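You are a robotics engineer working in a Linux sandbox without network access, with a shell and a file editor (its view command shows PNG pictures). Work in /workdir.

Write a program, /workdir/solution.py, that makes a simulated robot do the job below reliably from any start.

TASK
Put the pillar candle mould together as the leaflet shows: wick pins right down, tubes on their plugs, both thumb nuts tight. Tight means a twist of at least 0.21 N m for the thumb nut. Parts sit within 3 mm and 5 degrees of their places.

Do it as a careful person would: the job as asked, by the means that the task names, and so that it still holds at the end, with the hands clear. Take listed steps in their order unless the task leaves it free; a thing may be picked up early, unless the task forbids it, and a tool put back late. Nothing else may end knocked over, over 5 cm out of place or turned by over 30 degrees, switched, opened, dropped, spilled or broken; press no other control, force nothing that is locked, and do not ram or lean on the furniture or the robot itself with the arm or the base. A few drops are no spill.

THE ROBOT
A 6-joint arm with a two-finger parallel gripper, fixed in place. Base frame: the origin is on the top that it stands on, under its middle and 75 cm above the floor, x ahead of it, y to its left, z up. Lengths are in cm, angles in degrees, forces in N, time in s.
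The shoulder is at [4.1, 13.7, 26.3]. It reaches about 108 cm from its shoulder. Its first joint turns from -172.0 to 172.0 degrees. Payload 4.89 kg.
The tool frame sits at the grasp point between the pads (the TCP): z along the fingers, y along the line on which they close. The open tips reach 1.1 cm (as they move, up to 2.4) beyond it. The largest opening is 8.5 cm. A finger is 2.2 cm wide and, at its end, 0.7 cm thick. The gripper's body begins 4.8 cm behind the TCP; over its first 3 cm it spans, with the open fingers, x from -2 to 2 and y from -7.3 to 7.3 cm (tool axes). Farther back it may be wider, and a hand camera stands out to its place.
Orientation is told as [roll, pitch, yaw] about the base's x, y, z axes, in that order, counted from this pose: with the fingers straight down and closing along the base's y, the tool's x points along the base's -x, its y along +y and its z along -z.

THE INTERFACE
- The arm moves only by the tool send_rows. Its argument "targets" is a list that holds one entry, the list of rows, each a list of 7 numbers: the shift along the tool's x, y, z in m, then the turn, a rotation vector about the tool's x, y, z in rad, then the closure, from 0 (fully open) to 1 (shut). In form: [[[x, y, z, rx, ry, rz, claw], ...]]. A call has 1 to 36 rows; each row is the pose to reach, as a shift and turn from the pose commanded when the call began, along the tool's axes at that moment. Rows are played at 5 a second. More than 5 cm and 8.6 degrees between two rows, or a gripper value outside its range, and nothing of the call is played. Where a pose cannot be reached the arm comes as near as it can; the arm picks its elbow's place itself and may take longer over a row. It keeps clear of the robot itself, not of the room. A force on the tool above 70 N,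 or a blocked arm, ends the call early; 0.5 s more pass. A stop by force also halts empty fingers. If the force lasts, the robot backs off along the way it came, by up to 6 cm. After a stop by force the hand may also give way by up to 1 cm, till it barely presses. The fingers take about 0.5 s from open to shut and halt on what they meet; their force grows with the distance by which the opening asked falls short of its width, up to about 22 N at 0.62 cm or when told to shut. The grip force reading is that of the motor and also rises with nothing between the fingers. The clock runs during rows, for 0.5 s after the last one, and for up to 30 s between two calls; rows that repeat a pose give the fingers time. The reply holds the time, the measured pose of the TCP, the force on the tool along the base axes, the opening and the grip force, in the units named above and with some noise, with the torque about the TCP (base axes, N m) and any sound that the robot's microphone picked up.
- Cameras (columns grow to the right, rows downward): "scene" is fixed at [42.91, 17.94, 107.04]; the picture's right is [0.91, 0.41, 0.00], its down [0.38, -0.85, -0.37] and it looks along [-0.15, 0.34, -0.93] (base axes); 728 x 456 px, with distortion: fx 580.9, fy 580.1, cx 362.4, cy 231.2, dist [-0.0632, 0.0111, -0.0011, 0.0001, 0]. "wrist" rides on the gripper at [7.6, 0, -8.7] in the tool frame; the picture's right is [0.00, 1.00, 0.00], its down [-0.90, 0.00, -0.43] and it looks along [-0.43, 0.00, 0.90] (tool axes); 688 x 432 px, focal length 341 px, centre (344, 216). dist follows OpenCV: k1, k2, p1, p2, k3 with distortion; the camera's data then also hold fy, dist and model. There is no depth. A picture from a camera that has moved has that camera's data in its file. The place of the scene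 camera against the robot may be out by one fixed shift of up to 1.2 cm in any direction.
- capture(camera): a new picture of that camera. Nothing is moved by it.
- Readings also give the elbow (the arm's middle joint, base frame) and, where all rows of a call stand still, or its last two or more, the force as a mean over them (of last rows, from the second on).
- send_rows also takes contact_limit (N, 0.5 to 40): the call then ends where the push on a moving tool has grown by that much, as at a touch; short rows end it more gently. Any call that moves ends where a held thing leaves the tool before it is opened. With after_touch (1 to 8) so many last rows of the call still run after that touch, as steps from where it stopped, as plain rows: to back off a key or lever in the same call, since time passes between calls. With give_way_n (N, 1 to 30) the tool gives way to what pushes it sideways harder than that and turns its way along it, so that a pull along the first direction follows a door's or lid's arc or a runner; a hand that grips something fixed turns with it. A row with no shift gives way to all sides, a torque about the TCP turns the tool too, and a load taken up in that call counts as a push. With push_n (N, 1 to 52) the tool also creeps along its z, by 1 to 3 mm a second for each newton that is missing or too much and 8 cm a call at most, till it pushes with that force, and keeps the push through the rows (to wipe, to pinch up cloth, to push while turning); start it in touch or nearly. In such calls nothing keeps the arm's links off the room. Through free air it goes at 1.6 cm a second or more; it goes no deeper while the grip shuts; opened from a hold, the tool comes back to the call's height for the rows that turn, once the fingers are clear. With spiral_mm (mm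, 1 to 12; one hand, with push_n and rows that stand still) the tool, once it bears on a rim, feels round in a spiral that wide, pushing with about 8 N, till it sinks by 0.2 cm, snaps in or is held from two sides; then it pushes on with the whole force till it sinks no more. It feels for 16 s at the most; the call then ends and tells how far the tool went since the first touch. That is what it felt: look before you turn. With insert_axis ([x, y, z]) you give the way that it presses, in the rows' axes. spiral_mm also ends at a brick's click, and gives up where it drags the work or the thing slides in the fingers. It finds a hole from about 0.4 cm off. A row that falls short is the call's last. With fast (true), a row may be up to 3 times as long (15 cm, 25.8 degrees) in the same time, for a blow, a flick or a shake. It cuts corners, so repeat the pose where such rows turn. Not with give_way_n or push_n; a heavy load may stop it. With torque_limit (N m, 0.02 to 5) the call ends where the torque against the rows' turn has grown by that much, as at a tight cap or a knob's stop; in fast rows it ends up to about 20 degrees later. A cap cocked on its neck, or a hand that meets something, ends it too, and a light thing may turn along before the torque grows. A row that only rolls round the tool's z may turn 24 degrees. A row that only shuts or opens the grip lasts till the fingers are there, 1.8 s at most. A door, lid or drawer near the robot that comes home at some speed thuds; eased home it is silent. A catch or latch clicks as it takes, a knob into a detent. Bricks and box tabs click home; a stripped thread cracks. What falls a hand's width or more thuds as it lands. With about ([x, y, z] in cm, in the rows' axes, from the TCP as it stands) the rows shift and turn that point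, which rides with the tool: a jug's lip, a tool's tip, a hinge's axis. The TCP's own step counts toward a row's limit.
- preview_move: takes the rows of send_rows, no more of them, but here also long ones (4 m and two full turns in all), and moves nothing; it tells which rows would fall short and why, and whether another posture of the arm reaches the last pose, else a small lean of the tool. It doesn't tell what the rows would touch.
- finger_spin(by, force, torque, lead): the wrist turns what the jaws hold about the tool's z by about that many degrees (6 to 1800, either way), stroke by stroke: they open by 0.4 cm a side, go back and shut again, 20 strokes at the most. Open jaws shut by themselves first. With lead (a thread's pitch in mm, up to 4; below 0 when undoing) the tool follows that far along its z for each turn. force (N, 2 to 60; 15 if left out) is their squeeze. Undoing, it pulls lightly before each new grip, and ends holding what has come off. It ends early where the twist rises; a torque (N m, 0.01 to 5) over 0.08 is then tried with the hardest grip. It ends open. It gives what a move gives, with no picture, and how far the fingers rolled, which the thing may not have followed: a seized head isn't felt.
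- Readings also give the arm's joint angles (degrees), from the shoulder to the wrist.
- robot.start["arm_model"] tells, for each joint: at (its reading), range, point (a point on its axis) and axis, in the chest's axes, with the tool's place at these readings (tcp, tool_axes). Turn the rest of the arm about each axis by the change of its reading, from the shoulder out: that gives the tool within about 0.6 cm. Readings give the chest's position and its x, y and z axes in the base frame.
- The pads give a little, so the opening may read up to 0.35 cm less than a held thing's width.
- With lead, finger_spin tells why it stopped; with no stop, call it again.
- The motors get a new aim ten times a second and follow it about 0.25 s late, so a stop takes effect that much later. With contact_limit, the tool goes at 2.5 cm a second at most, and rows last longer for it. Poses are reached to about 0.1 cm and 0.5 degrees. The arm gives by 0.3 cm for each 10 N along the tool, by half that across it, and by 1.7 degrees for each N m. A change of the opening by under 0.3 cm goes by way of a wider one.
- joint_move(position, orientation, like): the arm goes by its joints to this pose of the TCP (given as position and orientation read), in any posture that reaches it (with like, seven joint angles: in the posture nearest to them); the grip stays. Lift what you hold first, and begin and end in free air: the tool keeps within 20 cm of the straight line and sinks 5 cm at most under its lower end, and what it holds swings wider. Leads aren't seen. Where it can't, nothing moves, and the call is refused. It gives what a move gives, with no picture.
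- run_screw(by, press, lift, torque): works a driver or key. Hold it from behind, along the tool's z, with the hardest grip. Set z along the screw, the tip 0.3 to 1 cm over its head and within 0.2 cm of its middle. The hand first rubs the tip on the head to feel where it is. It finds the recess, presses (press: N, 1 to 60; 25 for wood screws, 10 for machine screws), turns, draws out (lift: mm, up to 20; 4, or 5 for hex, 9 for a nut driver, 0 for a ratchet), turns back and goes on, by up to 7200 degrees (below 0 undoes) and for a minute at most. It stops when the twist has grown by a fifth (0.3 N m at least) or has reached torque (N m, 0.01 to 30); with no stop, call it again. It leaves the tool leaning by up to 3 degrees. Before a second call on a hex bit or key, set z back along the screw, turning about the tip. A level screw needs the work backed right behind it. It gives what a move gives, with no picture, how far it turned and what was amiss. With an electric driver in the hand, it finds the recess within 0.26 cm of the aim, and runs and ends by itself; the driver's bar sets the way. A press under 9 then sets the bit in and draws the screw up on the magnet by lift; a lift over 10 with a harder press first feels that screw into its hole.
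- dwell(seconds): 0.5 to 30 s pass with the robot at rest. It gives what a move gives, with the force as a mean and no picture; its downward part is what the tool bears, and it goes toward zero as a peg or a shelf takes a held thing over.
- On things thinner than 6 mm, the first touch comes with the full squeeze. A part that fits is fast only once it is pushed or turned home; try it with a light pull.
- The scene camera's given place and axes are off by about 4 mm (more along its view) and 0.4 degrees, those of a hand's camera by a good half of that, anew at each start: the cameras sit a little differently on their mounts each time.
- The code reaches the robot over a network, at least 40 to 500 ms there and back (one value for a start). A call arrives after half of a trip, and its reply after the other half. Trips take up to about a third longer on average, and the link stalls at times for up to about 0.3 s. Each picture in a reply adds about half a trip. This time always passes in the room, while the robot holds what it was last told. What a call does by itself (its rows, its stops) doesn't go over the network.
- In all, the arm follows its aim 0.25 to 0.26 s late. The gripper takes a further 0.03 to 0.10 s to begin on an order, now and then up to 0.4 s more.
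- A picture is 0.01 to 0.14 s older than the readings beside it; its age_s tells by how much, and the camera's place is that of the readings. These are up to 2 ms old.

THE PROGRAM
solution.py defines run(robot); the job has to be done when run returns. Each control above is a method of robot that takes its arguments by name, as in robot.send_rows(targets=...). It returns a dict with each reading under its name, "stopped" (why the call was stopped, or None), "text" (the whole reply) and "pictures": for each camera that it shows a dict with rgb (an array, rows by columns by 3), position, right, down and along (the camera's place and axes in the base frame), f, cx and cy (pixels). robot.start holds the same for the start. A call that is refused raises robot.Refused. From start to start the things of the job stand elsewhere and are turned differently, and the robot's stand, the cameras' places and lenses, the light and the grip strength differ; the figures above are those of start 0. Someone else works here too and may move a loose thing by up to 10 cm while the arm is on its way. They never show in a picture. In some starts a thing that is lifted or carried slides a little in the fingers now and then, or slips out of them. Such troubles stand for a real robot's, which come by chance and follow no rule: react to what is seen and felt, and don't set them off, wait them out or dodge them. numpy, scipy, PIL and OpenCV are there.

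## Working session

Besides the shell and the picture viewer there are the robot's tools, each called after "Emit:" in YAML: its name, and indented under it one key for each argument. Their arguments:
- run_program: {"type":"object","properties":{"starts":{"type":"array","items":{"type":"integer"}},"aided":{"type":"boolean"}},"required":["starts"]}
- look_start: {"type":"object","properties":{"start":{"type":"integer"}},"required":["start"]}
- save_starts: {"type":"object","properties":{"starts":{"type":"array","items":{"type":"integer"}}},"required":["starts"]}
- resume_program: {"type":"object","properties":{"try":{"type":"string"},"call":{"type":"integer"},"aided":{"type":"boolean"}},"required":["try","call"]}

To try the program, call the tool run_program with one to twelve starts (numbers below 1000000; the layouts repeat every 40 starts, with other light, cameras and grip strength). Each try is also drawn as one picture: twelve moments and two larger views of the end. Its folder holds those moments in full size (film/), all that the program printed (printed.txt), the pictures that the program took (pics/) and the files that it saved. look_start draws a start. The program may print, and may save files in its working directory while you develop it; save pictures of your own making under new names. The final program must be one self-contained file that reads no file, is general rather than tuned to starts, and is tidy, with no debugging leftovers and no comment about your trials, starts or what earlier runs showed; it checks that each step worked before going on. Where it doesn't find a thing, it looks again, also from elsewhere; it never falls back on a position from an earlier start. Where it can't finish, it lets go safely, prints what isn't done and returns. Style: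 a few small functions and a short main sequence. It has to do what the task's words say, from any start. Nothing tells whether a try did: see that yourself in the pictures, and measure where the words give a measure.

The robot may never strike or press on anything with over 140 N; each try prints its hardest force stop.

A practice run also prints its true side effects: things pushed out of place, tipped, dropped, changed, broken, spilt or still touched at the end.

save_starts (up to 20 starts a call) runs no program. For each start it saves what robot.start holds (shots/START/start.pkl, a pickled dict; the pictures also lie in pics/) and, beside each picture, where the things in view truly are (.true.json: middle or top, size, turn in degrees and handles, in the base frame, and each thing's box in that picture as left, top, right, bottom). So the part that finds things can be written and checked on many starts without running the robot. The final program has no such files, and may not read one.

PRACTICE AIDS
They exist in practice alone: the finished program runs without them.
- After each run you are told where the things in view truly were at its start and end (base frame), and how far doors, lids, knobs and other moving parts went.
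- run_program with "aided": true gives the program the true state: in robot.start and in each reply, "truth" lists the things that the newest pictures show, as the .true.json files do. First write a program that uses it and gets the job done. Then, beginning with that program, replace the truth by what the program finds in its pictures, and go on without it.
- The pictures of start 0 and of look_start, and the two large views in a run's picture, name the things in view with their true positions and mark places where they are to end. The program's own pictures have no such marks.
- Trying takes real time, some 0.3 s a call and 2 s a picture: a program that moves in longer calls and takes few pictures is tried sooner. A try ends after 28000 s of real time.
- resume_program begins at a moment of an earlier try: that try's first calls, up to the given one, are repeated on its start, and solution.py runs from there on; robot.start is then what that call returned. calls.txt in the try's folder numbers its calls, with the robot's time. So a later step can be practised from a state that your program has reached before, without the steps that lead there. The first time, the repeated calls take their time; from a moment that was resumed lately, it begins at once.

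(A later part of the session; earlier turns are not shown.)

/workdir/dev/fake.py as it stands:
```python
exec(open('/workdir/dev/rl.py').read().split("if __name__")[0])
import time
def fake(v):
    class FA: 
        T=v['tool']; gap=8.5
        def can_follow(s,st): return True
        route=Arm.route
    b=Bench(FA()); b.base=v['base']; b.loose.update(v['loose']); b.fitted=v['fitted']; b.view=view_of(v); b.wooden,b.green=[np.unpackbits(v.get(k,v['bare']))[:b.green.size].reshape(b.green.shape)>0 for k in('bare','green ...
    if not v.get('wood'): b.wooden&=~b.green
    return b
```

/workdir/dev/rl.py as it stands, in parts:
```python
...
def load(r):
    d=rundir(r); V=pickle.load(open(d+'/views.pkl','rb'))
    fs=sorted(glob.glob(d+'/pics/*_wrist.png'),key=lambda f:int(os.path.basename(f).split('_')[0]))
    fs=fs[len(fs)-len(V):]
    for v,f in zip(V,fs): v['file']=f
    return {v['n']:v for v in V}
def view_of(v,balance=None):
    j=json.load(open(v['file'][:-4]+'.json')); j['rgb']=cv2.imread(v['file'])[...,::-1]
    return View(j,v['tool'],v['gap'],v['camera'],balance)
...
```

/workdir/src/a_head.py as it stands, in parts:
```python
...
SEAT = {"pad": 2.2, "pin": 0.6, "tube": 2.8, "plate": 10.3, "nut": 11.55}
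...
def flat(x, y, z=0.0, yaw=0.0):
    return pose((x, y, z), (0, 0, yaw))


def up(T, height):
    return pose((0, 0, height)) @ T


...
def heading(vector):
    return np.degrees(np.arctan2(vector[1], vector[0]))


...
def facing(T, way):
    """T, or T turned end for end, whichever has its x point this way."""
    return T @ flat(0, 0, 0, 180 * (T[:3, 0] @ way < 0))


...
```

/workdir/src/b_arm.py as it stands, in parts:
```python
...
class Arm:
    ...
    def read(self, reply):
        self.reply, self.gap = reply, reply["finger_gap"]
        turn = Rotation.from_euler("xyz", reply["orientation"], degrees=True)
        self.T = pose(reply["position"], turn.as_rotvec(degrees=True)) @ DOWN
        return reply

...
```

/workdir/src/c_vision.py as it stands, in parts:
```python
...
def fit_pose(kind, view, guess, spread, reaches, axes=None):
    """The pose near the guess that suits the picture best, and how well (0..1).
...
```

```bash
cd /workdir && sed -n '60,110p;195,230p' runs/032_start18/log.txt | grep -v "every row" | cut -c1-220; echo ......; sed -n '545,612p' runs/032_start18/log.txt | grep -v "every row"| cut -c1-220
```

```text
    TRUE pad [20.3, 24.1, 1.9] y 98.0 t 0 [1.2, 2.5]
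    TRUE plate [5.1, 24.0, 1.3] y -43.0 t 3 [0.0, 2.6]
    TRUE rest [15.5, 23.5, 0.6] y 8.0 t 0 [0.0, 1.2]
  #34 follow<pick<fetch 68.4 [19.92, 26.53, 5.55] [0.1, 21.1, 98.4] F [0.3, 0.6, -0.3] Tq [0.02, 0.02, 0.0] gap 5.44 mF[-0.4, -0.1, -0.85]
    TRUE pad [20.3, 24.1, 4.7] y 97.0 t 0 [4.0, 5.4]
  #35 look<see_in_hand<pick taken
   inhand pad [-1.81  0.03 -2.2 ][  0.06 -20.95  -0.56] d0.09 #35
* picked pad [-1.81  0.03 -2.2 ][  0.06 -20.95  -0.56] #35
  #37 follow<insert<fit_part 75.1 [42.05, 27.87, 16.13] [0.1, 21.1, -179.0] F [-1.2, 0.7, -0.7] Tq [-0.02, 0.03, -0.04] gap 5.39 mF[0.26, -0.02, -0.96]
    TRUE pad [44.5, 27.9, 15.3] y -180.0 t 0 [14.6, 16.0]
  #38 look<see_in_hand<insert taken
   inhand pad [-1.8   0.03 -2.21][  0.05 -21.1   -0.54] d0.02 #38
  #39 feel<insert<fit_part 77.9 [42.15, 27.75, 14.08] [0.1, 21.1, -179.0] F [0.7, 0.0, -0.9] Tq [-0.01, 0.06, -0.04] gap 5.39
    TRUE pad [44.6, 27.8, 13.3] y -180.0 t 0 [12.6, 13.9]
  #40 settle<insert<fit_part 79.2 [42.12, 27.74, 14.25] [0.1, 21.1, -179.0] F [0.8, -0.1, -1.3] Tq [0.03, 0.06, -0.01] gap 5.39
    TRUE pad [44.6, 27.8, 13.4] y -180.0 t 0 [12.8, 14.1]
  #41 settle<insert<fit_part 80.5 [42.16, 27.85, 14.2] [0.1, 21.1, -179.0] F [0.7, -0.1, -0.8] Tq [0.0, 0.05, 0.0] gap 5.39
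    TRUE pad [44.6, 27.9, 13.4] y -180.0 t 0 [12.7, 14.0]
  #42 settle<insert<fit_part 81.8 [42.16, 27.85, 14.2] [0.1, 21.1, -179.0] F [-0.4, -0.4, -0.7] Tq [0.01, 0.02, 0.01] gap 5.39
  #43 settle<insert<fit_part 83.2 [42.06, 27.79, 14.26] [0.1, 21.1, -179.0] F [-0.3, -0.6, -1.2] Tq [-0.04, 0.04, -0.01] gap 5.39
    TRUE pad [44.5, 27.8, 13.4] y -180.0 t 0 [12.8, 14.1]
  #44 lower_to<insert<fit_part 91.3 [42.1, 27.72, 11.17] [0.1, 21.1, -179.0] F [0.0, -0.5, -0.8] Tq [-0.01, 0.04, 0.02] gap 5.39 mF[-0.08, 0.02, -1.01]
    TRUE pad [44.5, 27.8, 10.3] y -180.0 t 0 [9.7, 11.0]
  #45 lower_to<insert<fit_part 99.4 [42.14, 27.75, 8.09] [0.1, 21.1, -179.0] F [0.4, -0.2, -0.8] Tq [0.03, 0.01, 0.01] gap 5.39 mF[0.0, 0.02, -0.98]
    TRUE pad [44.6, 27.8, 7.3] y -180.0 t 0 [6.6, 7.9]
  #46 lower_to<insert<fit_part 107.5 [42.03, 27.75, 6.51] [0.1, 20.9, -179.0] F [0.4, 0.1, -0.5] Tq [-0.02, 0.11, -0.05] gap 5.39 mF[0.46, 0.06, 0.35]
    TRUE pad [44.5, 27.8, 5.7] y -180.0 t 0 [5.0, 6.4]
    TRUE base [44.5, 27.8, 6.2] y 0.0 t 0 [0.0, 12.4]
  #47 lower_to<insert<fit_part 115.6 [42.03, 27.74, 6.51] [0.2, 20.5, -179.1] F [-0.8, 0.2, -0.7] Tq [0.08, -0.02, 0.03] gap 5.39 mF[0.78, 0.08, 1.68]
    TRUE pad [44.5, 27.7, 5.6] y -180.0 t 1 [4.9, 6.4]
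* left 2.90
  #48 feel<insert<fit_part 117.1 [42.06, 27.73, 7.0] [0.1, 21.1, -179.0] F [0.0, -0.1, -0.6] Tq [-0.02, 0.06, 0.02] gap 5.39
    TRUE pad [44.5, 27.8, 6.1] y -180.0 t 0 [5.5, 6.8]
  #49 look<see_in_hand<insert taken
   inhand pad [-1.8   0.02 -2.21][ -0.16 -21.18  -0.42] d0.01 #49
  #50 feel<insert<fit_part 119.1 [42.15, 27.85, 6.94] [0.1, 21.1, -179.6] F [-0.5, 0.3, -2.1] Tq [-0.03, 0.0, -0.01] gap 5.39
    TRUE pad [44.6, 27.8, 6.1] y 180.0 t 0 [5.4, 6.8]
  #51 settle<insert<fit_part 120.5 [42.13, 27.8, 6.84] [0.5, 21.3, -178.9] F [0.0, -0.8, -1.5] Tq [-0.02, 0.0, -0.03] gap 5.39
    TRUE pad [44.6, 27.8, 6.0] y -180.0 t 0 [5.3, 6.7]
  #52 settle<insert<fit_part 121.9 [42.0, 27.81, 6.93] [0.1, 21.0, -179.1] F [0.1, 0.0, -0.8] Tq [0.02, 0.07, -0.01] gap 5.39
    TRUE pad [44.4, 27.8, 6.1] y -180.0 t 0 [5.4, 6.8]
  #53 settle<insert<fit_part 123.2 [42.1, 27.88, 6.89] [0.5, 21.2, -179.2] F [0.9, -1.0, -1.1] Tq [-0.04, 0.05, 0.07] gap 5.39
    TRUE pad [44.5, 27.9, 6.1] y 180.0 t 0 [5.4, 6.7]
  #54 lower_to<insert<fit_part 131.2 [42.09, 27.85, 6.59] [0.1, 21.4, -179.4] F [1.5, 0.1, 2.1] Tq [-0.06, 0.12, -0.03] gap 5.39 mF[0.38, -0.21, 1.37]
    TRUE pad [44.6, 27.9, 5.8] y 180.0 t 0 [5.1, 6.4]
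  #55 lower_to<insert<fit_part 139.3 [42.09, 27.82, 6.52] [0.2, 21.0, -179.4] F [-1.1, -0.9, -1.8] Tq [-0.01, -0.07, 0.02] gap 5.39 mF[0.64, 0.12, 1.65]
    TRUE pad [44.5, 27.8, 5.7] y 180.0 t 0 [4.9, 6.4]
* left 2.91
  #56 feel<insert<fit_part 140.9 [42.08, 27.88, 7.03] [0.2, 21.5, -179.4] F [0.1, 0.3, 0.1] Tq [-0.01, 0.01, 0.0] gap 5.39
    TRUE pad [44.5, 27.9, 6.2] y 180.0 t 0 [5.5, 6.9]
   inhand pad [-1.8   0.01 -2.24][ -0.19 -21.52   0.  ] d0.00 #95
  #96 feel<insert<fit_part 272.3 [42.13, 27.82, 6.88] [0.1, 21.8, -179.7] F [-0.9, 0.1, -0.6] Tq [0.02, 0.02, 0.04] gap 5.39 stopped in row 2: TOUCH
    TRUE pad [44.6, 27.8, 6.0] y 180.0 t 0 [5.3, 6.8]
  #97 lower_to<insert<fit_part 280.5 [42.12, 27.77, 6.57] [0.2, 21.3, -179.8] F [0.0, 0.5, -1.7] Tq [-0.03, 0.07, -0.02] gap 5.39 mF[0.44, -0.03, 1.25]
    TRUE pad [44.6, 27.8, 5.7] y 180.0 t 0 [5.0, 6.5]
    TRUE base [44.6, 27.8, 6.2] y 0.0 t 0 [0.0, 12.4]
  #98 lower_to<insert<fit_part 288.6 [42.17, 27.84, 6.66] [0.1, 21.7, -179.8] F [1.6, 0.4, 1.3] Tq [-0.02, 0.15, -0.01] gap 5.39 mF[0.77, 0.06, 1.66]
    TRUE pad [44.7, 27.8, 5.8] y 180.0 t 0 [5.1, 6.5]
* left 3.04
  #99 feel<insert<fit_part 290.1 [42.14, 27.81, 7.03] [0.1, 21.8, -179.8] F [-0.7, -0.5, -1.0] Tq [0.01, 0.04, 0.0] gap 5.39
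    TRUE pad [44.6, 27.8, 6.2] y 180.0 t 0 [5.5, 6.9]
  #100 look<see_in_hand<insert taken
   inhand pad [-1.8   0.01 -2.25][ -0.11 -21.77   0.08] d0.01 #100
  #101 feel<insert<fit_part 292.2 [42.08, 27.79, 7.06] [0.1, 21.8, -179.8] F [-0.2, 0.6, -1.4] Tq [0.0, 0.02, -0.01] gap 5.39 stopped in row 2: TOUCH
  #102 lower_to<insert<fit_part 300.3 [42.1, 27.81, 6.61] [0.2, 21.7, -179.8] F [3.6, 0.9, 1.7] Tq [-0.05, 0.43, -0.05] gap 5.39 mF[0.67, 0.08, 1.23]
    TRUE pad [44.6, 27.8, 5.8] y 180.0 t 0 [5.1, 6.4]
  #103 lower_to<insert<fit_part 308.4 [42.16, 27.83, 6.63] [0.1, 21.7, -179.8] F [1.7, 0.6, 1.7] Tq [-0.05, 0.17, -0.03] gap 5.39 mF[0.69, 0.12, 1.64]
* left 3.01
  #104 feel<insert<fit_part 309.4 [42.05, 27.83, 6.62] [0.2, 21.3, -179.8] F [0.1, 0.0, -2.6] Tq [0.02, 0.0, 0.04] gap 5.39 stopped in row 1: TOUCH
    TRUE pad [44.5, 27.8, 5.7] y 180.0 t 1 [5.0, 6.5]
!! TROUBLE in insert the pad does not go down
  #105 feel<recover<fit_part 310.5 [42.16, 27.82, 6.63] [0.1, 21.8, -179.8] F [-1.3, -1.5, 3.7] Tq [0.03, 0.51, 0.06] gap 5.39 stopped in row 1: TOUCH
    TRUE pad [44.6, 27.8, 5.8] y 180.0 t 0 [5.1, 6.5]
  #106 set_gap<let_go<recover 312.4 [42.13, 27.82, 6.62] [0.1, 21.7, -179.8] F [-0.6, 0.2, 1.1] Tq [0.02, 0.09, -0.01] gap 6.59 mF[0.11, 0.16, 0.46]
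    TRUE pad [44.5, 27.9, 2.9] y -180.0 t 0 [2.2, 3.5]
  #107 follow<let_go<recover 314.5 [42.09, 27.85, 17.11] [0.1, 21.8, -179.8] F [0.2, 0.4, 1.2] Tq [0.0, -0.01, -0.01] gap 6.59 mF[-0.26, -0.34, 0.3]
  #109 follow<travel<aim_at 318.7 [21.25, 29.97, 22.3] [15.3, 14.9, -177.9] F [0.2, -0.4, 0.0] Tq [-0.02, 0.01, 0.0] gap 8.51 mF[-0.13, -0.24, 0.12]
  #110 look<look_at<scan taken
   saw plate(5.16 23.91 0.68 y137.6 t4.6)
  #112 follow<travel<aim_at 324.5 [44.56, 27.71, 19.44] [0.1, 15.1, 130.5] F [0.2, -0.3, 0.8] Tq [-0.01, 0.0, 0.0] gap 8.51 mF[-0.16, -0.07, 0.06]
  #113 look<look_at<inspect taken
   insp base [-0.   -0.02 -0.  ][-0.  -0.   0.1] m0.97
   insp pad [-0.1   0.08  0.05][ 0.02 -0.08 -0.09] m0.90
* ok pad #113
......
  #294 lower_to<insert<fit_part 709.2 [42.53, 27.76, 12.22] [0.0, 7.3, -179.7] F [0.2, 0.2, 0.4] Tq [0.0, 0.06, 0.01] gap 5.4 mF[-0.02, -0.04, 0.23]
    TRUE plate [44.6, 27.8, 11.0] y 0.0 t 0 [10.3, 11.6]
  #295 lower_to<insert<fit_part 710.7 [42.52, 27.76, 12.22] [0.0, 7.3, -179.7] F [0.3, 0.4, 1.2] Tq [0.02, 0.06, 0.0] gap 5.4 mF[-0.09, -0.25, 1.37]
* left 0.05
  #296 set_gap<let_go<insert 712.7 [42.53, 27.75, 12.12] [0.1, 7.2, -179.7] F [-0.4, 0.3, 0.5] Tq [0.03, 0.0, 0.0] gap 6.64 mF[-0.01, -0.09, 0.85]
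  #297 follow<let_go<insert 714.4 [42.52, 27.78, 16.92] [0.1, 7.2, -179.7] F [-0.3, 0.1, 0.6] Tq [0.0, 0.02, 0.0] gap 6.64 mF[0.03, 0.04, 0.29]
  #299 follow<travel<aim_at 719.2 [44.57, 27.63, 19.57] [-0.2, 15.0, 130.3] F [-0.2, -1.4, 0.9] Tq [0.01, 0.0, 0.05] gap 8.55 mF[-0.07, -0.44, -0.06]
  #300 look<look_at<inspect taken
   insp base [-0.02  0.03 -0.  ][ 0.    0.   -0.04] m0.41
   insp plate [ 0.04 -0.01  0.04][0.03 0.04 0.19] m0.70
* ok plate #300
   grasp nut (57.61 40.57 -0.00 y-0.0 t0.0) held [ 0.    0.   -2.69][ 0. -0.  0.] room 11.0 clear 1.45 wrist 7.9
  #302 follow<locate<fetch 724.0 [57.73, 40.74, 10.15] [-0.1, 0.1, 135.1] F [-0.1, 0.7, 0.1] Tq [0.0, 0.01, -0.01] gap 8.55 mF[-0.12, -0.25, -0.58]
  #303 look<find_again<locate taken
   saw nut(57.70 40.57 0.00 y-0.0 t0.0) nut(64.60 41.19 0.00 y-0.0 t0.0)
   grasp nut (57.70 40.57 0.00 y-0.0 t0.0) held [-0.    0.   -2.69][ 0. -0.  0.] room 11.0 clear 1.45 wrist 7.9
  #305 follow<pick<fetch 727.3 [57.6, 40.53, 5.0] [0.2, 0.1, 135.1] F [0.6, 0.0, 0.1] Tq [0.02, -0.02, 0.01] gap 4.2 mF[-0.09, 0.09, -0.14]
  #306 feel<pick<fetch 729.7 [57.56, 40.6, 2.92] [0.2, 0.1, 135.1] F [0.1, -0.7, 0.4] Tq [0.02, 0.01, -0.03] gap 4.2
  #307 settle<pick<fetch 731.0 [57.69, 40.61, 2.73] [0.2, 0.1, 135.1] F [0.3, -0.4, 0.6] Tq [0.01, -0.03, -0.02] gap 4.2
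  #308 shut_on<pick<fetch 733.1 [57.72, 40.59, 2.72] [0.2, 0.0, 135.1] F [-1.0, 0.3, -0.2] Tq [0.01, 0.04, 0.01] gap 3.0 mF[0.13, 0.06, 0.03]
    TRUE nut [57.6, 40.7, 0.9] y 92.0 t 1 [0.0, 1.7]
  #309 follow<pick<fetch 734.9 [57.67, 40.45, 5.6] [-0.3, 0.1, 135.1] F [-0.4, 1.0, -1.1] Tq [0.02, -0.02, 0.01] gap 3.0 mF[-0.01, 0.08, 0.11]
    TRUE nut [57.6, 40.6, 3.8] y 92.0 t 0 [2.9, 4.6]
  #310 look<see_in_hand<pick taken
    TRUE nut [57.6, 40.5, 3.8] y 92.0 t 0 [2.9, 4.6]
   inhand nut [ 0.08  0.01 -2.66][ 0.    0.01 -0.  ] d0.09 #310
* picked nut [ 0.08  0.01 -2.66][ 0.    0.01 -0.  ] #310
  #312 follow<insert<fit_part 740.3 [34.48, 27.68, 17.64] [0.1, 0.0, 135.1] F [-0.3, -0.8, -0.3] Tq [0.01, -0.04, 0.0] gap 3.0 mF[-0.19, -0.37, -0.11]
    TRUE nut [34.4, 27.8, 15.8] y 92.0 t 1 [14.9, 16.7]
  #313 look<see_in_hand<insert taken
   inhand nut [ 0.1   0.01 -2.69][ 0.    0.01 -0.  ] d0.04 #313
  #314 feel<insert<fit_part 743.3 [34.34, 27.63, 15.45] [0.1, 0.0, 135.6] F [0.2, -0.4, 1.2] Tq [0.06, 0.03, 0.0] gap 3.0
    TRUE nut [34.2, 27.7, 13.6] y 93.0 t 1 [12.7, 14.5]
  #315 settle<insert<fit_part 744.6 [34.39, 27.56, 15.47] [0.1, 0.0, 135.6] F [0.3, -0.3, -1.0] Tq [0.04, 0.03, -0.07] gap 3.0
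    TRUE nut [34.3, 27.6, 13.6] y 93.0 t 1 [12.7, 14.5]
  #316 settle<insert<fit_part 746.0 [34.39, 27.65, 15.5] [0.1, 0.0, 135.6] F [0.4, -0.4, -0.9] Tq [-0.01, 0.01, 0.01] gap 3.0
    TRUE nut [34.3, 27.7, 13.6] y 93.0 t 1 [12.8, 14.5]
  #317 lower_to<insert<fit_part 749.5 [34.44, 27.63, 14.24] [0.0, 0.0, 135.6] F [-0.2, -0.2, 3.2] Tq [0.05, -0.09, 0.01] gap 3.0 mF[0.16, -0.07, 1.2]
    TRUE pad [44.5, 27.8, 2.9] y -180.0 t 0 [2.2, 3.5]
    TRUE pin [50.6, 27.9, 6.1] y 46.0 t 3 [0.6, 11.6]
    TRUE pin [38.5, 27.8, 6.1] y 76.0 t 3 [0.6, 11.6]
    TRUE tube [38.3, 27.7, 6.6] y -4.0 t 0 [2.8, 10.3]
    TRUE nut [34.3, 27.7, 12.4] y 93.0 t 0 [11.5, 13.2]
    TRUE base [44.5, 27.8, 6.2] y 0.0 t 0 [0.0, 12.4]
  #318 lower_to<insert<fit_part 751.0 [34.44, 27.63, 14.23] [0.0, 0.0, 135.6] F [-0.2, -1.2, 2.3] Tq [0.0, -0.05, 0.03] gap 3.0 mF[-0.59, -0.45, 3.09]
    TRUE pin [50.5, 27.9, 6.1] y 46.0 t 3 [0.6, 11.6]
* left -0.01
  #319 set_gap<let_go<insert 752.9 [34.44, 27.62, 14.13] [0.0, 0.0, 135.5] F [0.0, 0.1, 0.4] Tq [0.03, -0.05, 0.03] gap 4.23 mF[0.01, -0.48, 0.3]
    TRUE plate [44.5, 27.8, 11.0] y 0.0 t 0 [10.3, 11.6]
    TRUE tube [38.3, 27.6, 6.6] y -4.0 t 0 [2.8, 10.3]
  #320 follow<let_go<insert 754.6 [34.41, 27.73, 16.98] [0.0, 0.0, 135.6] F [-0.8, -0.7, 0.2] Tq [-0.02, 0.03, 0.0] gap 4.23 mF[-0.04, -0.16, 0.56]
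  #322 follow<travel<aim_at 757.8 [39.43, 27.69, 19.45] [-0.2, 14.8, 130.3] F [1.0, 0.1, -0.3] Tq [-0.01, 0.01, 0.0] gap 8.51 mF[0.27, -0.19, 0.27]
  #323 look<look_at<inspect taken
   insp base [0.26 0.02 0.  ][-0.   -0.    0.12] m0.45
   insp nut [-0.18 -0.07  0.16][ 0. -0. -0.] m0.70
* ok nut #323
   grasp nut (64.60 41.19 0.00 y-0.0 t0.0) held [-0.    0.   -2.69][ 0. -0.  0.] room 11.0 clear 1.45 wrist 8.0
  #325 follow<locate<fetch 763.0 [64.51, 40.99, 10.15] [0.1, 0.1, 135.0] F [-1.1, 1.6, -0.2] Tq [-0.03, -0.02, 0.01] gap 8.51 mF[0.29, 0.0, -0.56]
  #326 look<find_again<locate taken
   saw nut(64.58 41.16 0.00 y-0.0 t0.0)
   grasp nut (64.58 41.16 0.00 y-0.0 t0.0) held [ 0.    0.   -2.69][ 0. -0.  0.] room 11.0 clear 1.45 wrist 8.0
```

```bash
cd /workdir && for d in runs/029_* runs/032_*; do echo -n "$(basename $d) "; grep -m1 "TRUE base" $d/log.txt | cut -c14-45 | tr '\n' ' '; grep "^\* calib" $d/log.txt | cut -c9- | tail -1; echo -n "     "; grep "insp base" $d/log.txt | tail -9 | sed 's/ *insp base \[ *\([^ ]*\) *\([^ ]*\) *[^]]*\]\[ *[^ ]* *[^ ]* *\([^]]*\)\] m/(\1,\2,\3)m/' | tr -d ' ' | paste -sd' '; done; cat dev/rl.py
```

```text
029_start10  [22.8, -49.6, 6.2] y -90.0 t 0  [ 0.24 -0.02 -0.42][-0.17  0.01 -0.04] base(22.80 -49.60 -0.00 y-89.8 t0.0) m0.98
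     (-0.,-0.,-0.04)m0.42 (-0.02,-0.,0.17)m0.40 (-0.09,-0.,0.02)m0.47 (0.01,-0.04,-0.03)m0.40 (-0.04,0.02,-0.01)m0.49 (-0.07,-0.01,0.02)m0.51 (0.1,-0.01,0.2)m0.44 (-0.01,-0.,-0.09)m0.52 (-0.03,0.01,0.1)m0.41
029_start13  [22.8, -49.6, 6.2] y -90.0 t 0  [ 0.02 -0.08 -0.17][-0.01  0.04 -0.16] base(22.79 -49.60 0.00 y-89.8 t0.0) m0.97
     (-0.04,0.05,0.05)m0.42 (-0.1,0.01,0.21)m0.39 (0.03,-0.01,0.26)m0.45 (-0.07,-0.04,-0.3)m0.39 (-0.01,0.01,0.05)m0.44 (0.05,-0.03,-0.02)m0.44 (-0.06,0.06,0.33)m0.39 (0.01,-0.05,-0.03)m0.44 (-0.06,0.07,0.17)m0.39
029_start14  [19.0, 51.2, 6.2] y 45.0 t 0 [0 [-0.16 -0.07 -0.69][-0.01  0.17 -0.26] base(18.97 51.18 -0.00 y45.3 t0.0) m0.98
     (0.,0.01,-0.01)m0.42 (-0.03,0.02,0.25)m0.40 (-0.,-0.06,-0.08)m0.51 (-0.16,-0.06,0.36)m0.40 (0.01,-0.07,-0.24)m0.52 (0.02,-0.01,-0.1)m0.44 (-0.05,0.01,0.02)m0.40 (-0.07,-0.08,-0.08)m0.51 (0.04,0.03,0.14)m0.40
029_start15  [22.8, -49.6, 6.2] y -90.0 t 0  [-0.33  0.12 -0.19][ 0.05  0.27 -0.3 ] base(22.79 -49.61 -0.01 y-89.8 t0.0) m0.98
     (0.,-0.02,0.03)m0.41 (-0.12,0.06,0.15)m0.38 (0.01,-0.07,-0.01)m0.44 (-0.14,-0.04,0.28)m0.39 (0.03,0.04,0.21)m0.44 (-0.03,-0.02,0.05)m0.45 (-0.05,0.02,0.21)m0.37 (0.05,-0.02,0.06)m0.45 (-0.05,0.,0.02)m0.40
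029_start2  [27.8, -39.6, 6.2] y -90.0 t 0  [-0.09  0.07 -0.22][0.22 0.25 0.29] base(27.77 -39.60 -0.00 y-90.1 t0.0) m0.98
     (0.01,-0.04,0.02)m0.41 (-0.08,0.02,-0.15)m0.38 (-0.08,0.02,0.03)m0.51 (-0.18,-0.07,0.39)m0.39 (-0.09,0.03,-0.09)m0.45 (0.13,0.,0.04)m0.53 (-0.,-0.02,0.16)m0.39 (-0.07,-0.01,0.)m0.44 (0.02,-0.03,0.11)m0.42
029_start22  [22.8, -49.6, 6.2] y -90.0 t 0  [ 0.14  0.08 -0.04][-0.12  0.06 -0.11] base(22.81 -49.59 0.00 y-89.9 t0.0) m0.98
     (-0.05,0.03,0.02)m0.41 (-0.06,0.02,0.1)m0.38 (0.01,-0.05,-0.07)m0.44 (-0.07,-0.04,0.06)m0.39 (0.03,0.03,0.27)m0.44 (-0.,-0.04,-0.07)m0.44 (-0.09,0.06,0.11)m0.38 (0.04,0.01,-0.04)m0.44 (-0.01,-0.01,-0.03)m0.38
029_start31  [27.8, -44.6, 6.2] y -90.0 t 0  [ 0.04  0.02 -0.09][-0.14  0.11 -0.16] base(27.79 -44.61 -0.00 y-89.9 t0.0) m0.98
     (-0.01,0.03,-0.03)m0.41 (-0.02,-0.04,0.13)m0.44 (-0.,-0.07,0.07)m0.38 (0.07,0.07,-0.01)m0.45 (-0.06,-0.07,0.41)m0.45 (-0.01,-0.02,-0.2)m0.44 (-0.,0.04,-0.21)m0.39 (0.,0.02,0.17)m0.45 (-0.05,0.01,0.1)m0.39
029_start4  [22.8, -44.6, 6.2] y -90.0 t 0  [-0.33 -0.07 -0.06][-0.14  0.33 -0.21] base(22.80 -44.60 0.00 y-90.0 t0.0) m0.98
     (-0.01,0.05,-0.01)m0.41 (-0.01,-0.02,-0.08)m0.39 (0.02,0.02,-0.12)m0.44 (-0.12,-0.03,-0.07)m0.40 (0.,-0.,-0.01)m0.44 (-0.02,0.03,0.1)m0.44 (-0.02,0.,-0.05)m0.40 (-0.02,0.01,0.06)m0.44 (-0.03,0.01,0.08)m0.40
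029_start8  [19.0, 51.2, 6.2] y 45.0 t 0 [0 [ 0.18 -0.23  0.13][ 0.04 -0.19  0.23] base(18.97 51.18 -0.00 y44.9 t0.0) m0.98
     (0.03,0.04,-0.01)m0.42 (-0.02,-0.01,0.06)m0.41 (0.02,0.03,-0.04)m0.45 (-0.23,-0.11,0.29)m0.52 (0.,-0.03,-0.1)m0.45 (-0.02,-0.04,-0.18)m0.44 (0.01,-0.01,0.07)m0.40 (-0.03,0.04,-0.03)m0.44 (0.01,-0.06,0.04)m0.41
029_start9  [22.8, -44.6, 6.2] y -90.0 t 0  [ 0.05 -0.16 -0.1 ][-0.19 -0.28 -0.08] base(22.80 -44.62 0.00 y-89.9 t0.0) m0.98
     (0.08,0.01,-0.03)m0.42 (-0.02,0.02,-0.04)m0.38 (-0.02,-0.03,-0.16)m0.44 (-0.05,-0.07,-0.04)m0.40 (-0.03,-0.04,-0.03)m0.44 (0.01,-0.,0.02)m0.45 (-0.01,0.01,-0.1)m0.40 (-0.02,0.01,0.07)m0.45 (-0.01,-0.04,0.01)m0.41
032_start16  [27.8, -39.6, 6.2] y -90.0 t 0  [ 0.26 -0.07 -0.62][-0.5 -0.3 -0.2] base(27.79 -39.61 -0.01 y-89.8 t0.0) m0.98
     (-0.01,-0.,-0.15)m0.42 (-0.05,0.,-0.)m0.39 (-0.03,0.04,0.19)m0.53 (-0.1,-0.05,0.43)m0.40 (0.02,-0.01,-0.04)m0.52 (-0.03,-0.01,0.01)m0.52 (-0.,0.02,0.24)m0.40 (0.03,-0.01,-0.12)m0.52 (-0.04,-0.01,0.14)m0.44
032_start18  [44.6, 27.8, 6.2] y 0.0 t 0 [0. [-0.32  0.09  0.19][-0.01  0.1  -0.19] base(44.59 27.80 -0.00 y0.3 t0.0) m0.98
     (-0.,-0.02,0.1)m0.97 (0.01,0.01,-0.03)m0.98 (-0.02,-0.06,0.05)m0.97 (-0.05,0.01,0.01)m0.98 (0.05,0.02,-0.02)m0.98 (0.02,0.01,0.)m0.92 (-0.02,-0.05,0.05)m0.93 (-0.02,0.03,-0.04)m0.41 (0.26,0.02,0.12)m0.45
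032_start23  [22.8, -49.6, 6.2] y -90.0 t 0  [ 0.   -0.11 -0.31][-0.13 -0.3   0.12] base(22.79 -49.61 -0.00 y-90.0 t0.0) m0.98
     (0.04,-0.03,-0.05)m0.42 (-0.05,0.01,-0.01)m0.38 (-0.01,-0.03,-0.09)m0.44 (-0.22,0.03,-0.05)m0.40 (0.01,-0.02,-0.35)m0.45 (0.02,0.01,0.23)m0.45 (0.12,0.02,-0.06)m0.45 (-0.18,-0.04,-0.2)m0.44 (0.01,-0.01,-0.01)m0.40
032_start25  [22.8, -39.6, 6.2] y -90.0 t 0  [-0.1   0.07 -0.5 ][ 0.02 -0.    0.27] base(22.81 -39.59 -0.00 y-90.2 t0.0) m0.98
     (-0.02,-0.06,-0.03)m0.42 (-0.03,0.06,0.02)m0.39 (-0.01,0.06,-0.08)m0.45 (-0.12,-0.11,-0.05)m0.39 (0.01,0.05,-0.28)m0.45 (-0.05,-0.05,-0.03)m0.44 (-0.02,-0.03,-0.06)m0.40 (-0.05,0.08,0.02)m0.44 (-0.02,-0.05,0.17)m0.39
032_start26  [27.8, -44.6, 6.2] y -90.0 t 0  [-0.06  0.01 -0.02][ 0.13  0.38 -0.22] base(27.81 -44.61 -0.00 y-89.7 t0.0) m0.89
     (0.01,0.01,0.06)m0.42 (-0.01,0.07,-0.04)m0.39 (-0.01,0.01,0.08)m0.44 (-0.24,-0.09,0.59)m0.39 (0.01,-0.01,0.11)m0.44 (0.03,-0.02,0.15)m0.44 (-0.08,0.04,0.35)m0.42 (-0.02,-0.08,0.03)m0.44 (-0.,0.06,0.16)m0.39
032_start27      
032_start28  [22.8, -49.6, 6.2] y -90.0 t 0  [-0.    0.1   0.28][-0.14  0.01  0.08] base(22.80 -49.60 0.00 y-89.9 t0.0) m0.98
     (-0.01,-0.02,-0.04)m0.41 (-0.09,0.02,0.24)m0.38 (0.01,-0.01,0.01)m0.44 (-0.2,-0.07,0.09)m0.38 (0.01,0.06,0.23)m0.44 (0.02,0.02,0.)m0.44 (-0.03,0.03,0.13)m0.39 (-0.,-0.04,-0.06)m0.44 (-0.07,0.04,0.11)m0.39
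032_start29  [22.8, -49.6, 6.2] y -90.0 t 0  [0.04 0.07 0.01][0.06 0.06 0.02] base(22.81 -49.61 -0.00 y-90.1 t0.0) m0.98
     (0.01,-0.04,-0.13)m0.41 (-0.03,-0.03,0.17)m0.38 (0.03,0.02,-0.01)m0.44 (-0.07,0.06,0.01)m0.39 (0.01,-0.03,-0.28)m0.44 (-0.01,0.06,0.12)m0.44 (-0.03,-0.02,0.09)m0.38 (0.05,0.02,-0.08)m0.44 (-0.05,-0.03,-0.04)m0.39
032_start30  [27.8, -24.6, 6.2] y -90.0 t 0  [ 0.06  0.09 -0.18][ 0.06 -0.31  0.24] base(27.79 -27.31 -0.00 y-90.2 t0.0) m0.68
     (-0.26,0.,-0.16)m0.60 (0.03,0.02,-0.11)m0.66
032_start32  [22.8, -49.6, 6.2] y -90.0 t 0  [-0.05 -0.07 -0.32][ 0.04  0.04 -0.24] base(22.79 -49.59 -0.00 y-89.9 t0.0) m0.98
     (-0.04,0.06,0.08)m0.42 (-0.02,0.04,-0.01)m0.39 (0.06,-0.07,0.01)m0.45 (-0.1,0.01,-0.12)m0.40 (-0.03,0.02,-0.01)m0.47 (0.01,-0.03,-0.04)m0.44 (-0.01,0.03,0.03)m0.42 (0.,-0.03,-0.02)m0.38 (-0.02,-0.,-0.16)m0.39
032_start33  [27.8, -49.6, 6.2] y -90.0 t 0  [ 0.06 -0.07 -0.08][-0.1  -0.05  0.02] base(27.78 -49.60 -0.00 y-90.0 t0.0) m0.98
     (-0.01,-0.01,0.06)m0.42 (0.03,-0.04,0.35)m0.39 (-0.01,-0.03,-0.04)m0.40 (-0.09,0.01,0.19)m0.41 (-0.17,-0.02,-0.19)m0.45 (0.13,-0.03,0.17)m0.53 (0.14,0.03,0.05)m0.47 (-0.15,-0.03,-0.14)m0.44 (-0.01,0.,-0.08)m0.42
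032_start35  [19.0, 51.2, 6.2] y 45.0 t 0 [0 [-0.2   0.14 -0.3 ][-0.22 -0.04  0.06] base(18.96 51.19 -0.00 y45.1 t0.0) m0.98
     (0.03,0.,0.02)m0.43 (-0.06,0.01,0.11)m0.41 (-0.09,-0.04,-0.08)m0.48 (0.02,-0.02,0.14)m0.39 (-0.2,-0.05,-0.08)m0.45 (0.04,-0.01,-0.08)m0.44 (0.18,0.01,-0.11)m0.40 (-0.07,-0.,-0.17)m0.44 (0.02,-0.06,0.1)m0.39
import pickle,glob,json,os,sys,re
exec(''.join(open(f).read() for f in sorted(glob.glob('/workdir/src/[a-y]_*.py'))))
np.set_printoptions(precision=2,suppress=True,linewidth=170)
def rundir(r): return glob.glob(f'/workdir/runs/{r}' if '_' in r else f'/workdir/runs/{r}_*')[0]
def load(r):
    d=rundir(r); V=pickle.load(open(d+'/views.pkl','rb'))
    fs=sorted(glob.glob(d+'/pics/*_wrist.png'),key=lambda f:int(os.path.basename(f).split('_')[0]))
    fs=fs[len(fs)-len(V):]
    for v,f in zip(V,fs): v['file']=f
    return {v['n']:v for v in V}
def view_of(v,balance=None):
    j=json.load(open(v['file'][:-4]+'.json')); j['rgb']=cv2.imread(v['file'])[...,::-1]
    return View(j,v['tool'],v['gap'],v['camera'],balance)
def P(T): return f"({T[0,3]:.2f} {T[1,3]:.2f} {T[2,3]:.2f} y{heading(T[:,0]):.1f} t{tilt(T):.1f})"
def mont(ims,cols,out='/workdir/v.png'):
    ims=list(ims)
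    while len(ims)%cols: ims.append(ims[0]*0)
    cv2.imwrite(out,np.vstack([np.hstack(ims[i:i+cols]) for i in range(0,len(ims),cols)]))
def pic(v,scale=1.0,box=None):
    im=cv2.imread(v['file'])
    if box: im=im[box[1]:box[3],box[0]:box[2]]
    im=cv2.resize(im,None,fx=scale,fy=scale,interpolation=cv2.INTER_AREA if scale<1 else cv2.INTER_CUBIC)
    cv2.putText(im,str(v['n']),(5,15),0,0.5,(0,0,255),1); return im
def overlay(v,things,scale=2.0,box=None,reach=2):
    im=cv2.resize(np.clip(v.rgb,0,255).astype('uint8')[...,::-1],None,fx=scale,fy=scale,interpolation=cv2.INTER_CUBIC)
    for k,T in things:
        M=v.from_base()@T; px,nm,off,fd=find_edges(v,M,outline(k,inv(M)[:3,3]),reach)
        for p,o,f in zip(px,off,fd): cv2.circle(im,tuple(((p+0.5)*scale-0.5).round().astype(int).tolist()),1,(0,255,0) if f and abs(o)<1 else (0,0,255),-1)
    if box: im=im[int(box[1]*scale):int(box[3]*scale),int(box[0]*scale):int(box[2]*scale)]
    return np.ascontiguousarray(im)
if __name__=='__main__':
    # rl.py RUN cols scale [box=l,t,r,b] callnos...
    V=load(sys.argv[1]); a=sys.argv[4:]; box=None
    if a and ',' in a[0]: box=[int(x) for x in a.pop(0).split(',')]
    mont([pic(V[int(n)],float(sys.argv[3]),box) for n in a or V],int(sys.argv[2]))
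```

```bash
cd /workdir && python dev/rl.py 032_start18 2 1 300 323
```

```text
(no output)
```

View /workdir/v.png

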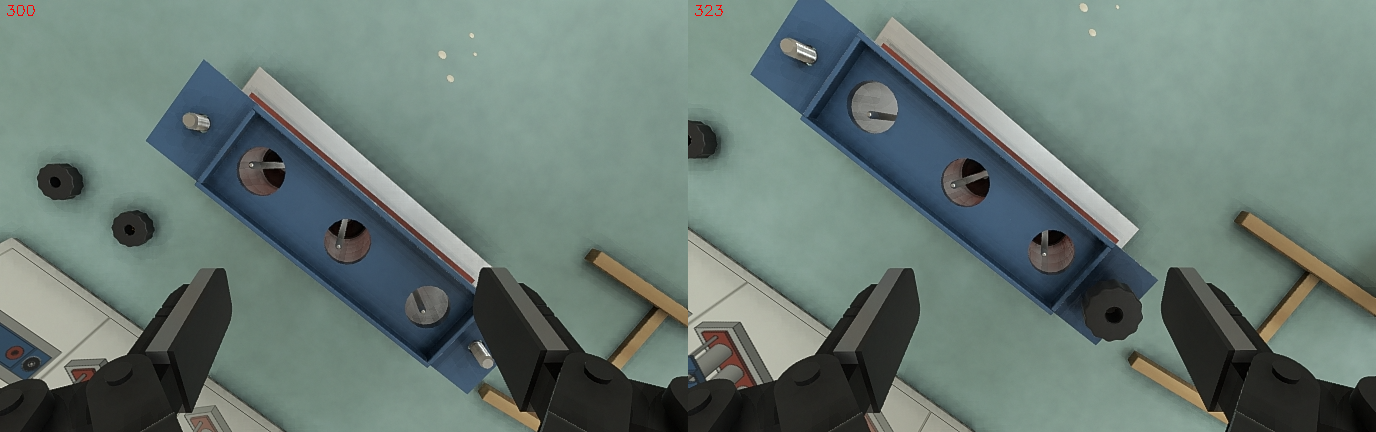

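```bash
cd /workdir && cat > dev/t13.py <<'EOF'
exec(open('/workdir/dev/fake.py').read())
for d in sorted(glob.glob('runs/029_*')+glob.glob('runs/032_*')):
    r=os.path.basename(d); V=load(r); out=[]; b0=None
    for n,v in V.items():
        if v['by']=='inspect' or v['by']=='look_at':
            if ('plate',0.0) in v['fitted']:
                tb=[t for t in v['truth'] if t['name']=='base']
                if not tb: continue
                t=tb[0]; true=facing(flat(*t['centre'][:2],0,t['yaw']),v['base'][:3,0])
                b0=b0 if b0 is not None else v['base']
                T,m=fit_pose('plate',view_of(v),up(b0,SEAT['plate']),(0.15,0.15,0.05,0,0,0.7),(6,4,2.5,1.5))
                b0=flat(*T[:2,3],0,heading(T[:,0]))
                e=inv(true)@T; o=inv(true)@v['base']
                out.append(f"({e[0,3]:.2f},{e[1,3]:.2f},{heading(e[:,0]):.1f})m{m:.2f}")
    print(r,' '.join(out))
EOF
python dev/t13.py
```

```text
029_start10 (0.03,-0.04,0.2)m0.68 (0.06,-0.07,0.1)m0.67 (0.02,-0.07,0.2)m0.80 (0.04,0.02,0.2)m0.56 (0.06,-0.00,0.3)m0.62 (0.18,0.01,0.4)m0.58 (0.10,0.01,0.4)m0.60 (0.07,0.04,0.4)m0.76
029_start13 (0.10,-0.03,0.6)m0.61 (0.10,-0.16,0.3)m0.79 (0.13,-0.07,0.8)m0.51 (0.04,-0.07,0.5)m0.65 (0.03,-0.07,0.6)m0.54 (0.05,-0.03,0.6)m0.54 (0.13,0.01,0.8)m0.60 (0.09,-0.01,-0.1)m0.57 (0.09,0.01,0.0)m0.64
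029_start14 (-0.06,-0.04,0.6)m0.64 (-0.06,-0.09,0.5)m0.52 (-0.04,-0.06,-0.2)m0.65 (-0.07,-0.09,0.5)m0.55 (-0.04,-0.06,0.6)m0.60 (-0.05,0.04,0.5)m0.66 (-0.04,-0.06,0.4)m0.54 (-0.08,-0.01,0.5)m0.66
029_start15 (-0.08,0.10,0.5)m0.65 (-0.06,0.00,0.4)m0.64 (-0.04,0.04,0.5)m0.65 (0.04,0.00,-0.3)m0.68 (-0.05,0.09,-0.2)m0.54 (-0.04,0.04,0.0)m0.74 (0.02,0.02,-0.0)m0.58 (-0.04,0.03,0.1)m0.70
029_start2 (0.05,0.08,-0.4)m0.70 (0.06,0.14,-0.4)m0.65 (0.02,0.06,0.1)m0.65 (0.10,0.19,0.1)m0.65 (0.12,-0.02,0.1)m0.68 (0.05,0.09,0.2)m0.73 (0.05,0.08,0.2)m0.69 (0.09,0.06,0.3)m0.77
029_start22 (0.03,0.02,-0.1)m0.63 (0.02,-0.05,-0.0)m0.65 (-0.06,0.07,-0.0)m0.65 (-0.02,-0.09,0.2)m0.57 (0.02,-0.05,0.2)m0.68 (0.00,-0.06,0.3)m0.63 (0.05,-0.07,0.2)m0.56 (0.02,-0.05,0.2)m0.64
029_start31 (0.03,-0.08,0.3)m0.62 (-0.05,-0.05,0.5)m0.63 (-0.04,-0.03,0.3)m0.59 (-0.07,-0.10,0.7)m0.52 (-0.03,-0.06,0.7)m0.62 (-0.06,-0.05,0.3)m0.64 (-0.10,-0.05,0.5)m0.54 (-0.03,-0.04,0.7)m0.64
029_start4 (-0.01,-0.10,-0.1)m0.69 (-0.01,-0.12,-0.3)m0.63 (-0.04,-0.06,-0.3)m0.63 (-0.02,-0.07,-0.3)m0.55 (0.01,-0.00,-0.1)m0.55 (0.03,0.01,-0.3)m0.65 (0.02,-0.03,-0.3)m0.66 (-0.00,0.00,-0.1)m0.69
029_start8 (-0.15,-0.06,-0.0)m0.65 (-0.13,-0.03,-0.2)m0.53 (0.02,-0.06,0.0)m0.55 (-0.04,-0.02,-0.1)m0.54 (0.01,-0.01,-0.2)m0.64 (-0.04,-0.03,-0.2)m0.65 (-0.04,0.01,-0.2)m0.63 (-0.07,-0.05,-0.2)m0.65
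029_start9 (-0.04,0.08,0.1)m0.64 (0.00,0.10,-0.0)m0.54 (-0.00,0.08,-0.1)m0.67 (0.03,0.00,0.1)m0.64 (0.04,0.06,0.0)m0.57 (-0.02,0.07,-0.2)m0.68 (-0.04,0.07,-0.1)m0.52 (-0.03,0.05,-0.1)m0.66
032_start16 (0.03,-0.07,0.2)m0.74 (0.07,-0.10,0.3)m0.54 (0.03,-0.02,0.6)m0.64 (0.03,-0.09,-0.3)m0.68 (0.09,-0.15,-0.3)m0.67 (0.02,0.03,-0.2)m0.65 (0.05,0.03,-0.4)m0.57 (-0.00,-0.00,-0.2)m0.65
032_start18 (0.08,-0.03,0.7)m0.64 (-0.04,-0.10,0.8)m0.84 (-0.04,-0.14,0.8)m0.85 (-0.02,-0.10,0.8)m0.85 (-0.00,-0.13,0.8)m0.84 (-0.00,-0.11,0.7)m0.85
032_start23 (0.01,0.02,0.0)m0.62 (0.02,0.02,-0.0)m0.58 (0.03,-0.05,-0.1)m0.64 (0.03,-0.05,-0.4)m0.65 (0.11,-0.13,-0.2)m0.53 (0.10,-0.07,-0.4)m0.57 (0.07,-0.04,0.4)m0.66 (0.09,-0.07,0.3)m0.64
032_start25 (0.00,0.00,-0.4)m0.64 (-0.01,0.02,-0.6)m0.55 (0.06,-0.03,-0.8)m0.64 (0.07,-0.03,-0.9)m0.59 (0.10,0.01,-0.9)m0.63 (0.12,-0.03,-0.2)m0.64 (0.09,-0.01,-0.0)m0.62 (0.05,-0.02,-0.8)m0.64
032_start26 (-0.02,0.01,0.1)m0.63 (-0.02,-0.01,0.1)m0.65 (0.03,0.02,-0.3)m0.64 (0.01,0.06,-0.2)m0.61 (0.02,-0.13,0.0)m0.67 (-0.02,0.05,0.3)m0.63 (0.01,-0.04,0.3)m0.56 (-0.04,0.04,0.5)m0.66
032_start27 
032_start28 (0.12,-0.07,0.5)m0.62 (0.08,-0.14,0.4)m0.64 (0.08,0.03,0.5)m0.66 (0.14,-0.05,0.8)m0.64 (0.03,0.07,-0.3)m0.64 (0.12,0.06,-0.2)m0.67 (0.13,-0.01,-0.3)m0.65 (0.05,0.07,-0.2)m0.68
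032_start29 (0.03,-0.02,0.3)m0.67 (0.03,0.01,0.4)m0.51 (0.11,0.06,0.3)m0.67 (0.09,0.09,-0.1)m0.62 (0.06,0.08,0.0)m0.67 (0.10,0.09,0.0)m0.65 (0.18,0.09,-0.1)m0.58 (0.10,0.07,-0.1)m0.64
032_start30 
032_start32 (0.02,0.07,0.3)m0.70 (0.06,-0.00,0.3)m0.61 (0.10,0.06,0.1)m0.68 (0.07,0.02,0.2)m0.56 (0.08,-0.03,0.3)m0.57 (0.06,0.03,0.2)m0.66 (0.08,0.02,0.2)m0.69 (0.06,0.03,-0.0)m0.65
032_start33 (0.02,-0.01,0.4)m0.63 (0.06,-0.05,0.3)m0.78 (0.03,-0.00,0.5)m0.71 (0.06,-0.02,0.3)m0.56 (0.08,-0.08,0.5)m0.51 (-0.00,-0.02,0.4)m0.64 (0.01,-0.02,0.3)m0.68 (-0.01,-0.02,0.2)m0.67
032_start35 (-0.02,-0.01,0.0)m0.80 (-0.08,0.01,-0.1)m0.68 (-0.00,0.03,0.1)m0.67 (0.07,0.06,0.2)m0.57 (-0.01,0.09,0.2)m0.66 (0.10,0.10,-0.0)m0.68 (-0.01,0.15,-0.1)m0.53 (-0.02,0.11,-0.1)m0.70
```

```bash
cd /workdir && cat > dev/t14.py <<'EOF'
import glob,re,os,numpy as np
# things that jump while not held
for d in sorted(glob.glob('runs/*_start*')):
    if not os.path.exists(d+'/log.txt'): continue
    last={}; n=0; t=0; out=[]; gap=8.5; who=''
    for l in open(d+'/log.txt'):
        m=re.match(r'\s+#(\d+) (\S+) ([\d.]+) \[.* gap ([\d.]+)',l)
        if m: n=int(m[1]); t=float(m[3]); pg=gap; gap=float(m[4]); who=m[2]
        m=re.match(r'\s+TRUE (\w+) (\[.*?\]) y (\S+) t (\d+)',l)
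        if m and m[1] in('base','block','rest','pad','plate'):
            p=np.array(eval(m[2]))
            if m[1] in last and np.linalg.norm((p-last[m[1]])[:2])>1.0 and (m[1] not in('pad','plate') or (gap>6 and pg>6)): out.append(f"{m[1]} {np.round(p-last[m[1]],1)} #{n} t{t} {who.split('<')[-1]}")
            last[m[1]]=p
    if out: print(os.path.basename(d),'; '.join(out[:4]))
EOF
python dev/t14.py; ls runs/032_start16; cat runs/032_start16/printed.txt
```

```text
018_start24 base [-4.1 15.   4.6] #113 t379.0 insert
030_start6 pad [ 4.5 -0.4 -8. ] #49 t132.0 aim_at
calls.txt
film
film.png
log.txt
moves.pkl
pics
printed.txt
solution.py
views.pkl
The mould is together and both thumb nuts are tight.
```

```bash
cd /workdir && cat > dev/t15.py <<'EOF'
exec(open('/workdir/dev/fake.py').read())
# loose things on the bench that turn up away from every place known at the start
for d in sorted(glob.glob('runs/0[12]*_start*')+glob.glob('runs/03*_start*')):
    if not os.path.exists(d+'/log.txt'): continue
    seen={}; n=0; out=[]; t=0; trouble=False
    for l in open(d+'/log.txt'):
        m=re.match(r'\s+#(\d+) (\S+) ([\d.]+) \[.* gap ([\d.]+)',l)
        if m: n=int(m[1]); t=float(m[3]); gap=float(m[4]); who=m[2]
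        if l.startswith('!!'): break
        m=re.match(r'\s+TRUE (\w+) (\[.*?\]) y (\S+) t (\d+) \[(\S+),',l)
        if m and float(m[5])<0.05 and m[1] in('tube','nut','block','rest','base'):
            p=np.array(eval(m[2])); S=seen.setdefault(m[1],[])
            if all(norm(p-q)>1.5 for q in S):
                S.append(p)
                if len(S)>{'tube':3,'nut':2}.get(m[1],1): out.append(f"{m[1]} #{n} t{t} {who}")
    if out: print(os.path.basename(d),out)
EOF
python dev/t15.py
```

```text
015_start6 ['nut #174 t343.3 follow<pick<fit_part']
017_start0 ['tube #153 t340.8 follow<travel<insert']
017_start1 ['tube #124 t277.1 follow<locate<fit_part']
017_start20 ['tube #150 t307.7 follow<travel<insert']
017_start21 ['tube #163 t343.3 follow<pick<fit_part']
018_start11 ['tube #267 t610.5 follow<travel<insert']
018_start24 ['base #113 t379.0 follow<travel<insert']
018_start36 ['tube #103 t232.5 follow<locate<fit_part']
021_start22 ['tube #139 t293.1 follow<insert<fit_part']
023_start1 ['nut #33 t59.9 set_gap<_dev<run', 'nut #57 t95.8 set_gap<_dev<run']
023_start17 ['nut #33 t58.8 set_gap<_dev<run', 'nut #57 t94.4 set_gap<_dev<run']
023_start7 ['nut #33 t63.1 set_gap<_dev<run', 'nut #58 t103.9 set_gap<_dev<run']
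024_start1 ['nut #14 t139.1 feel<lay_down<fetch', 'nut #35 t178.8 feel<lay_down<fetch', 'nut #57 t217.8 set_gap<let_go<lay_down', 'nut #98 t283.0 set_gap<let_go<lay_down']
025_start17 ['nut #23 t147.7 follow<lay_down<fetch', 'nut #42 t180.2 feel<lay_down<fetch', 'nut #67 t219.3 set_gap<let_go<lay_down']
029_start13 ['nut #263 t554.3 follow<pick<fetch']
029_start22 ['tube #135 t295.9 follow<pick<fetch']
```

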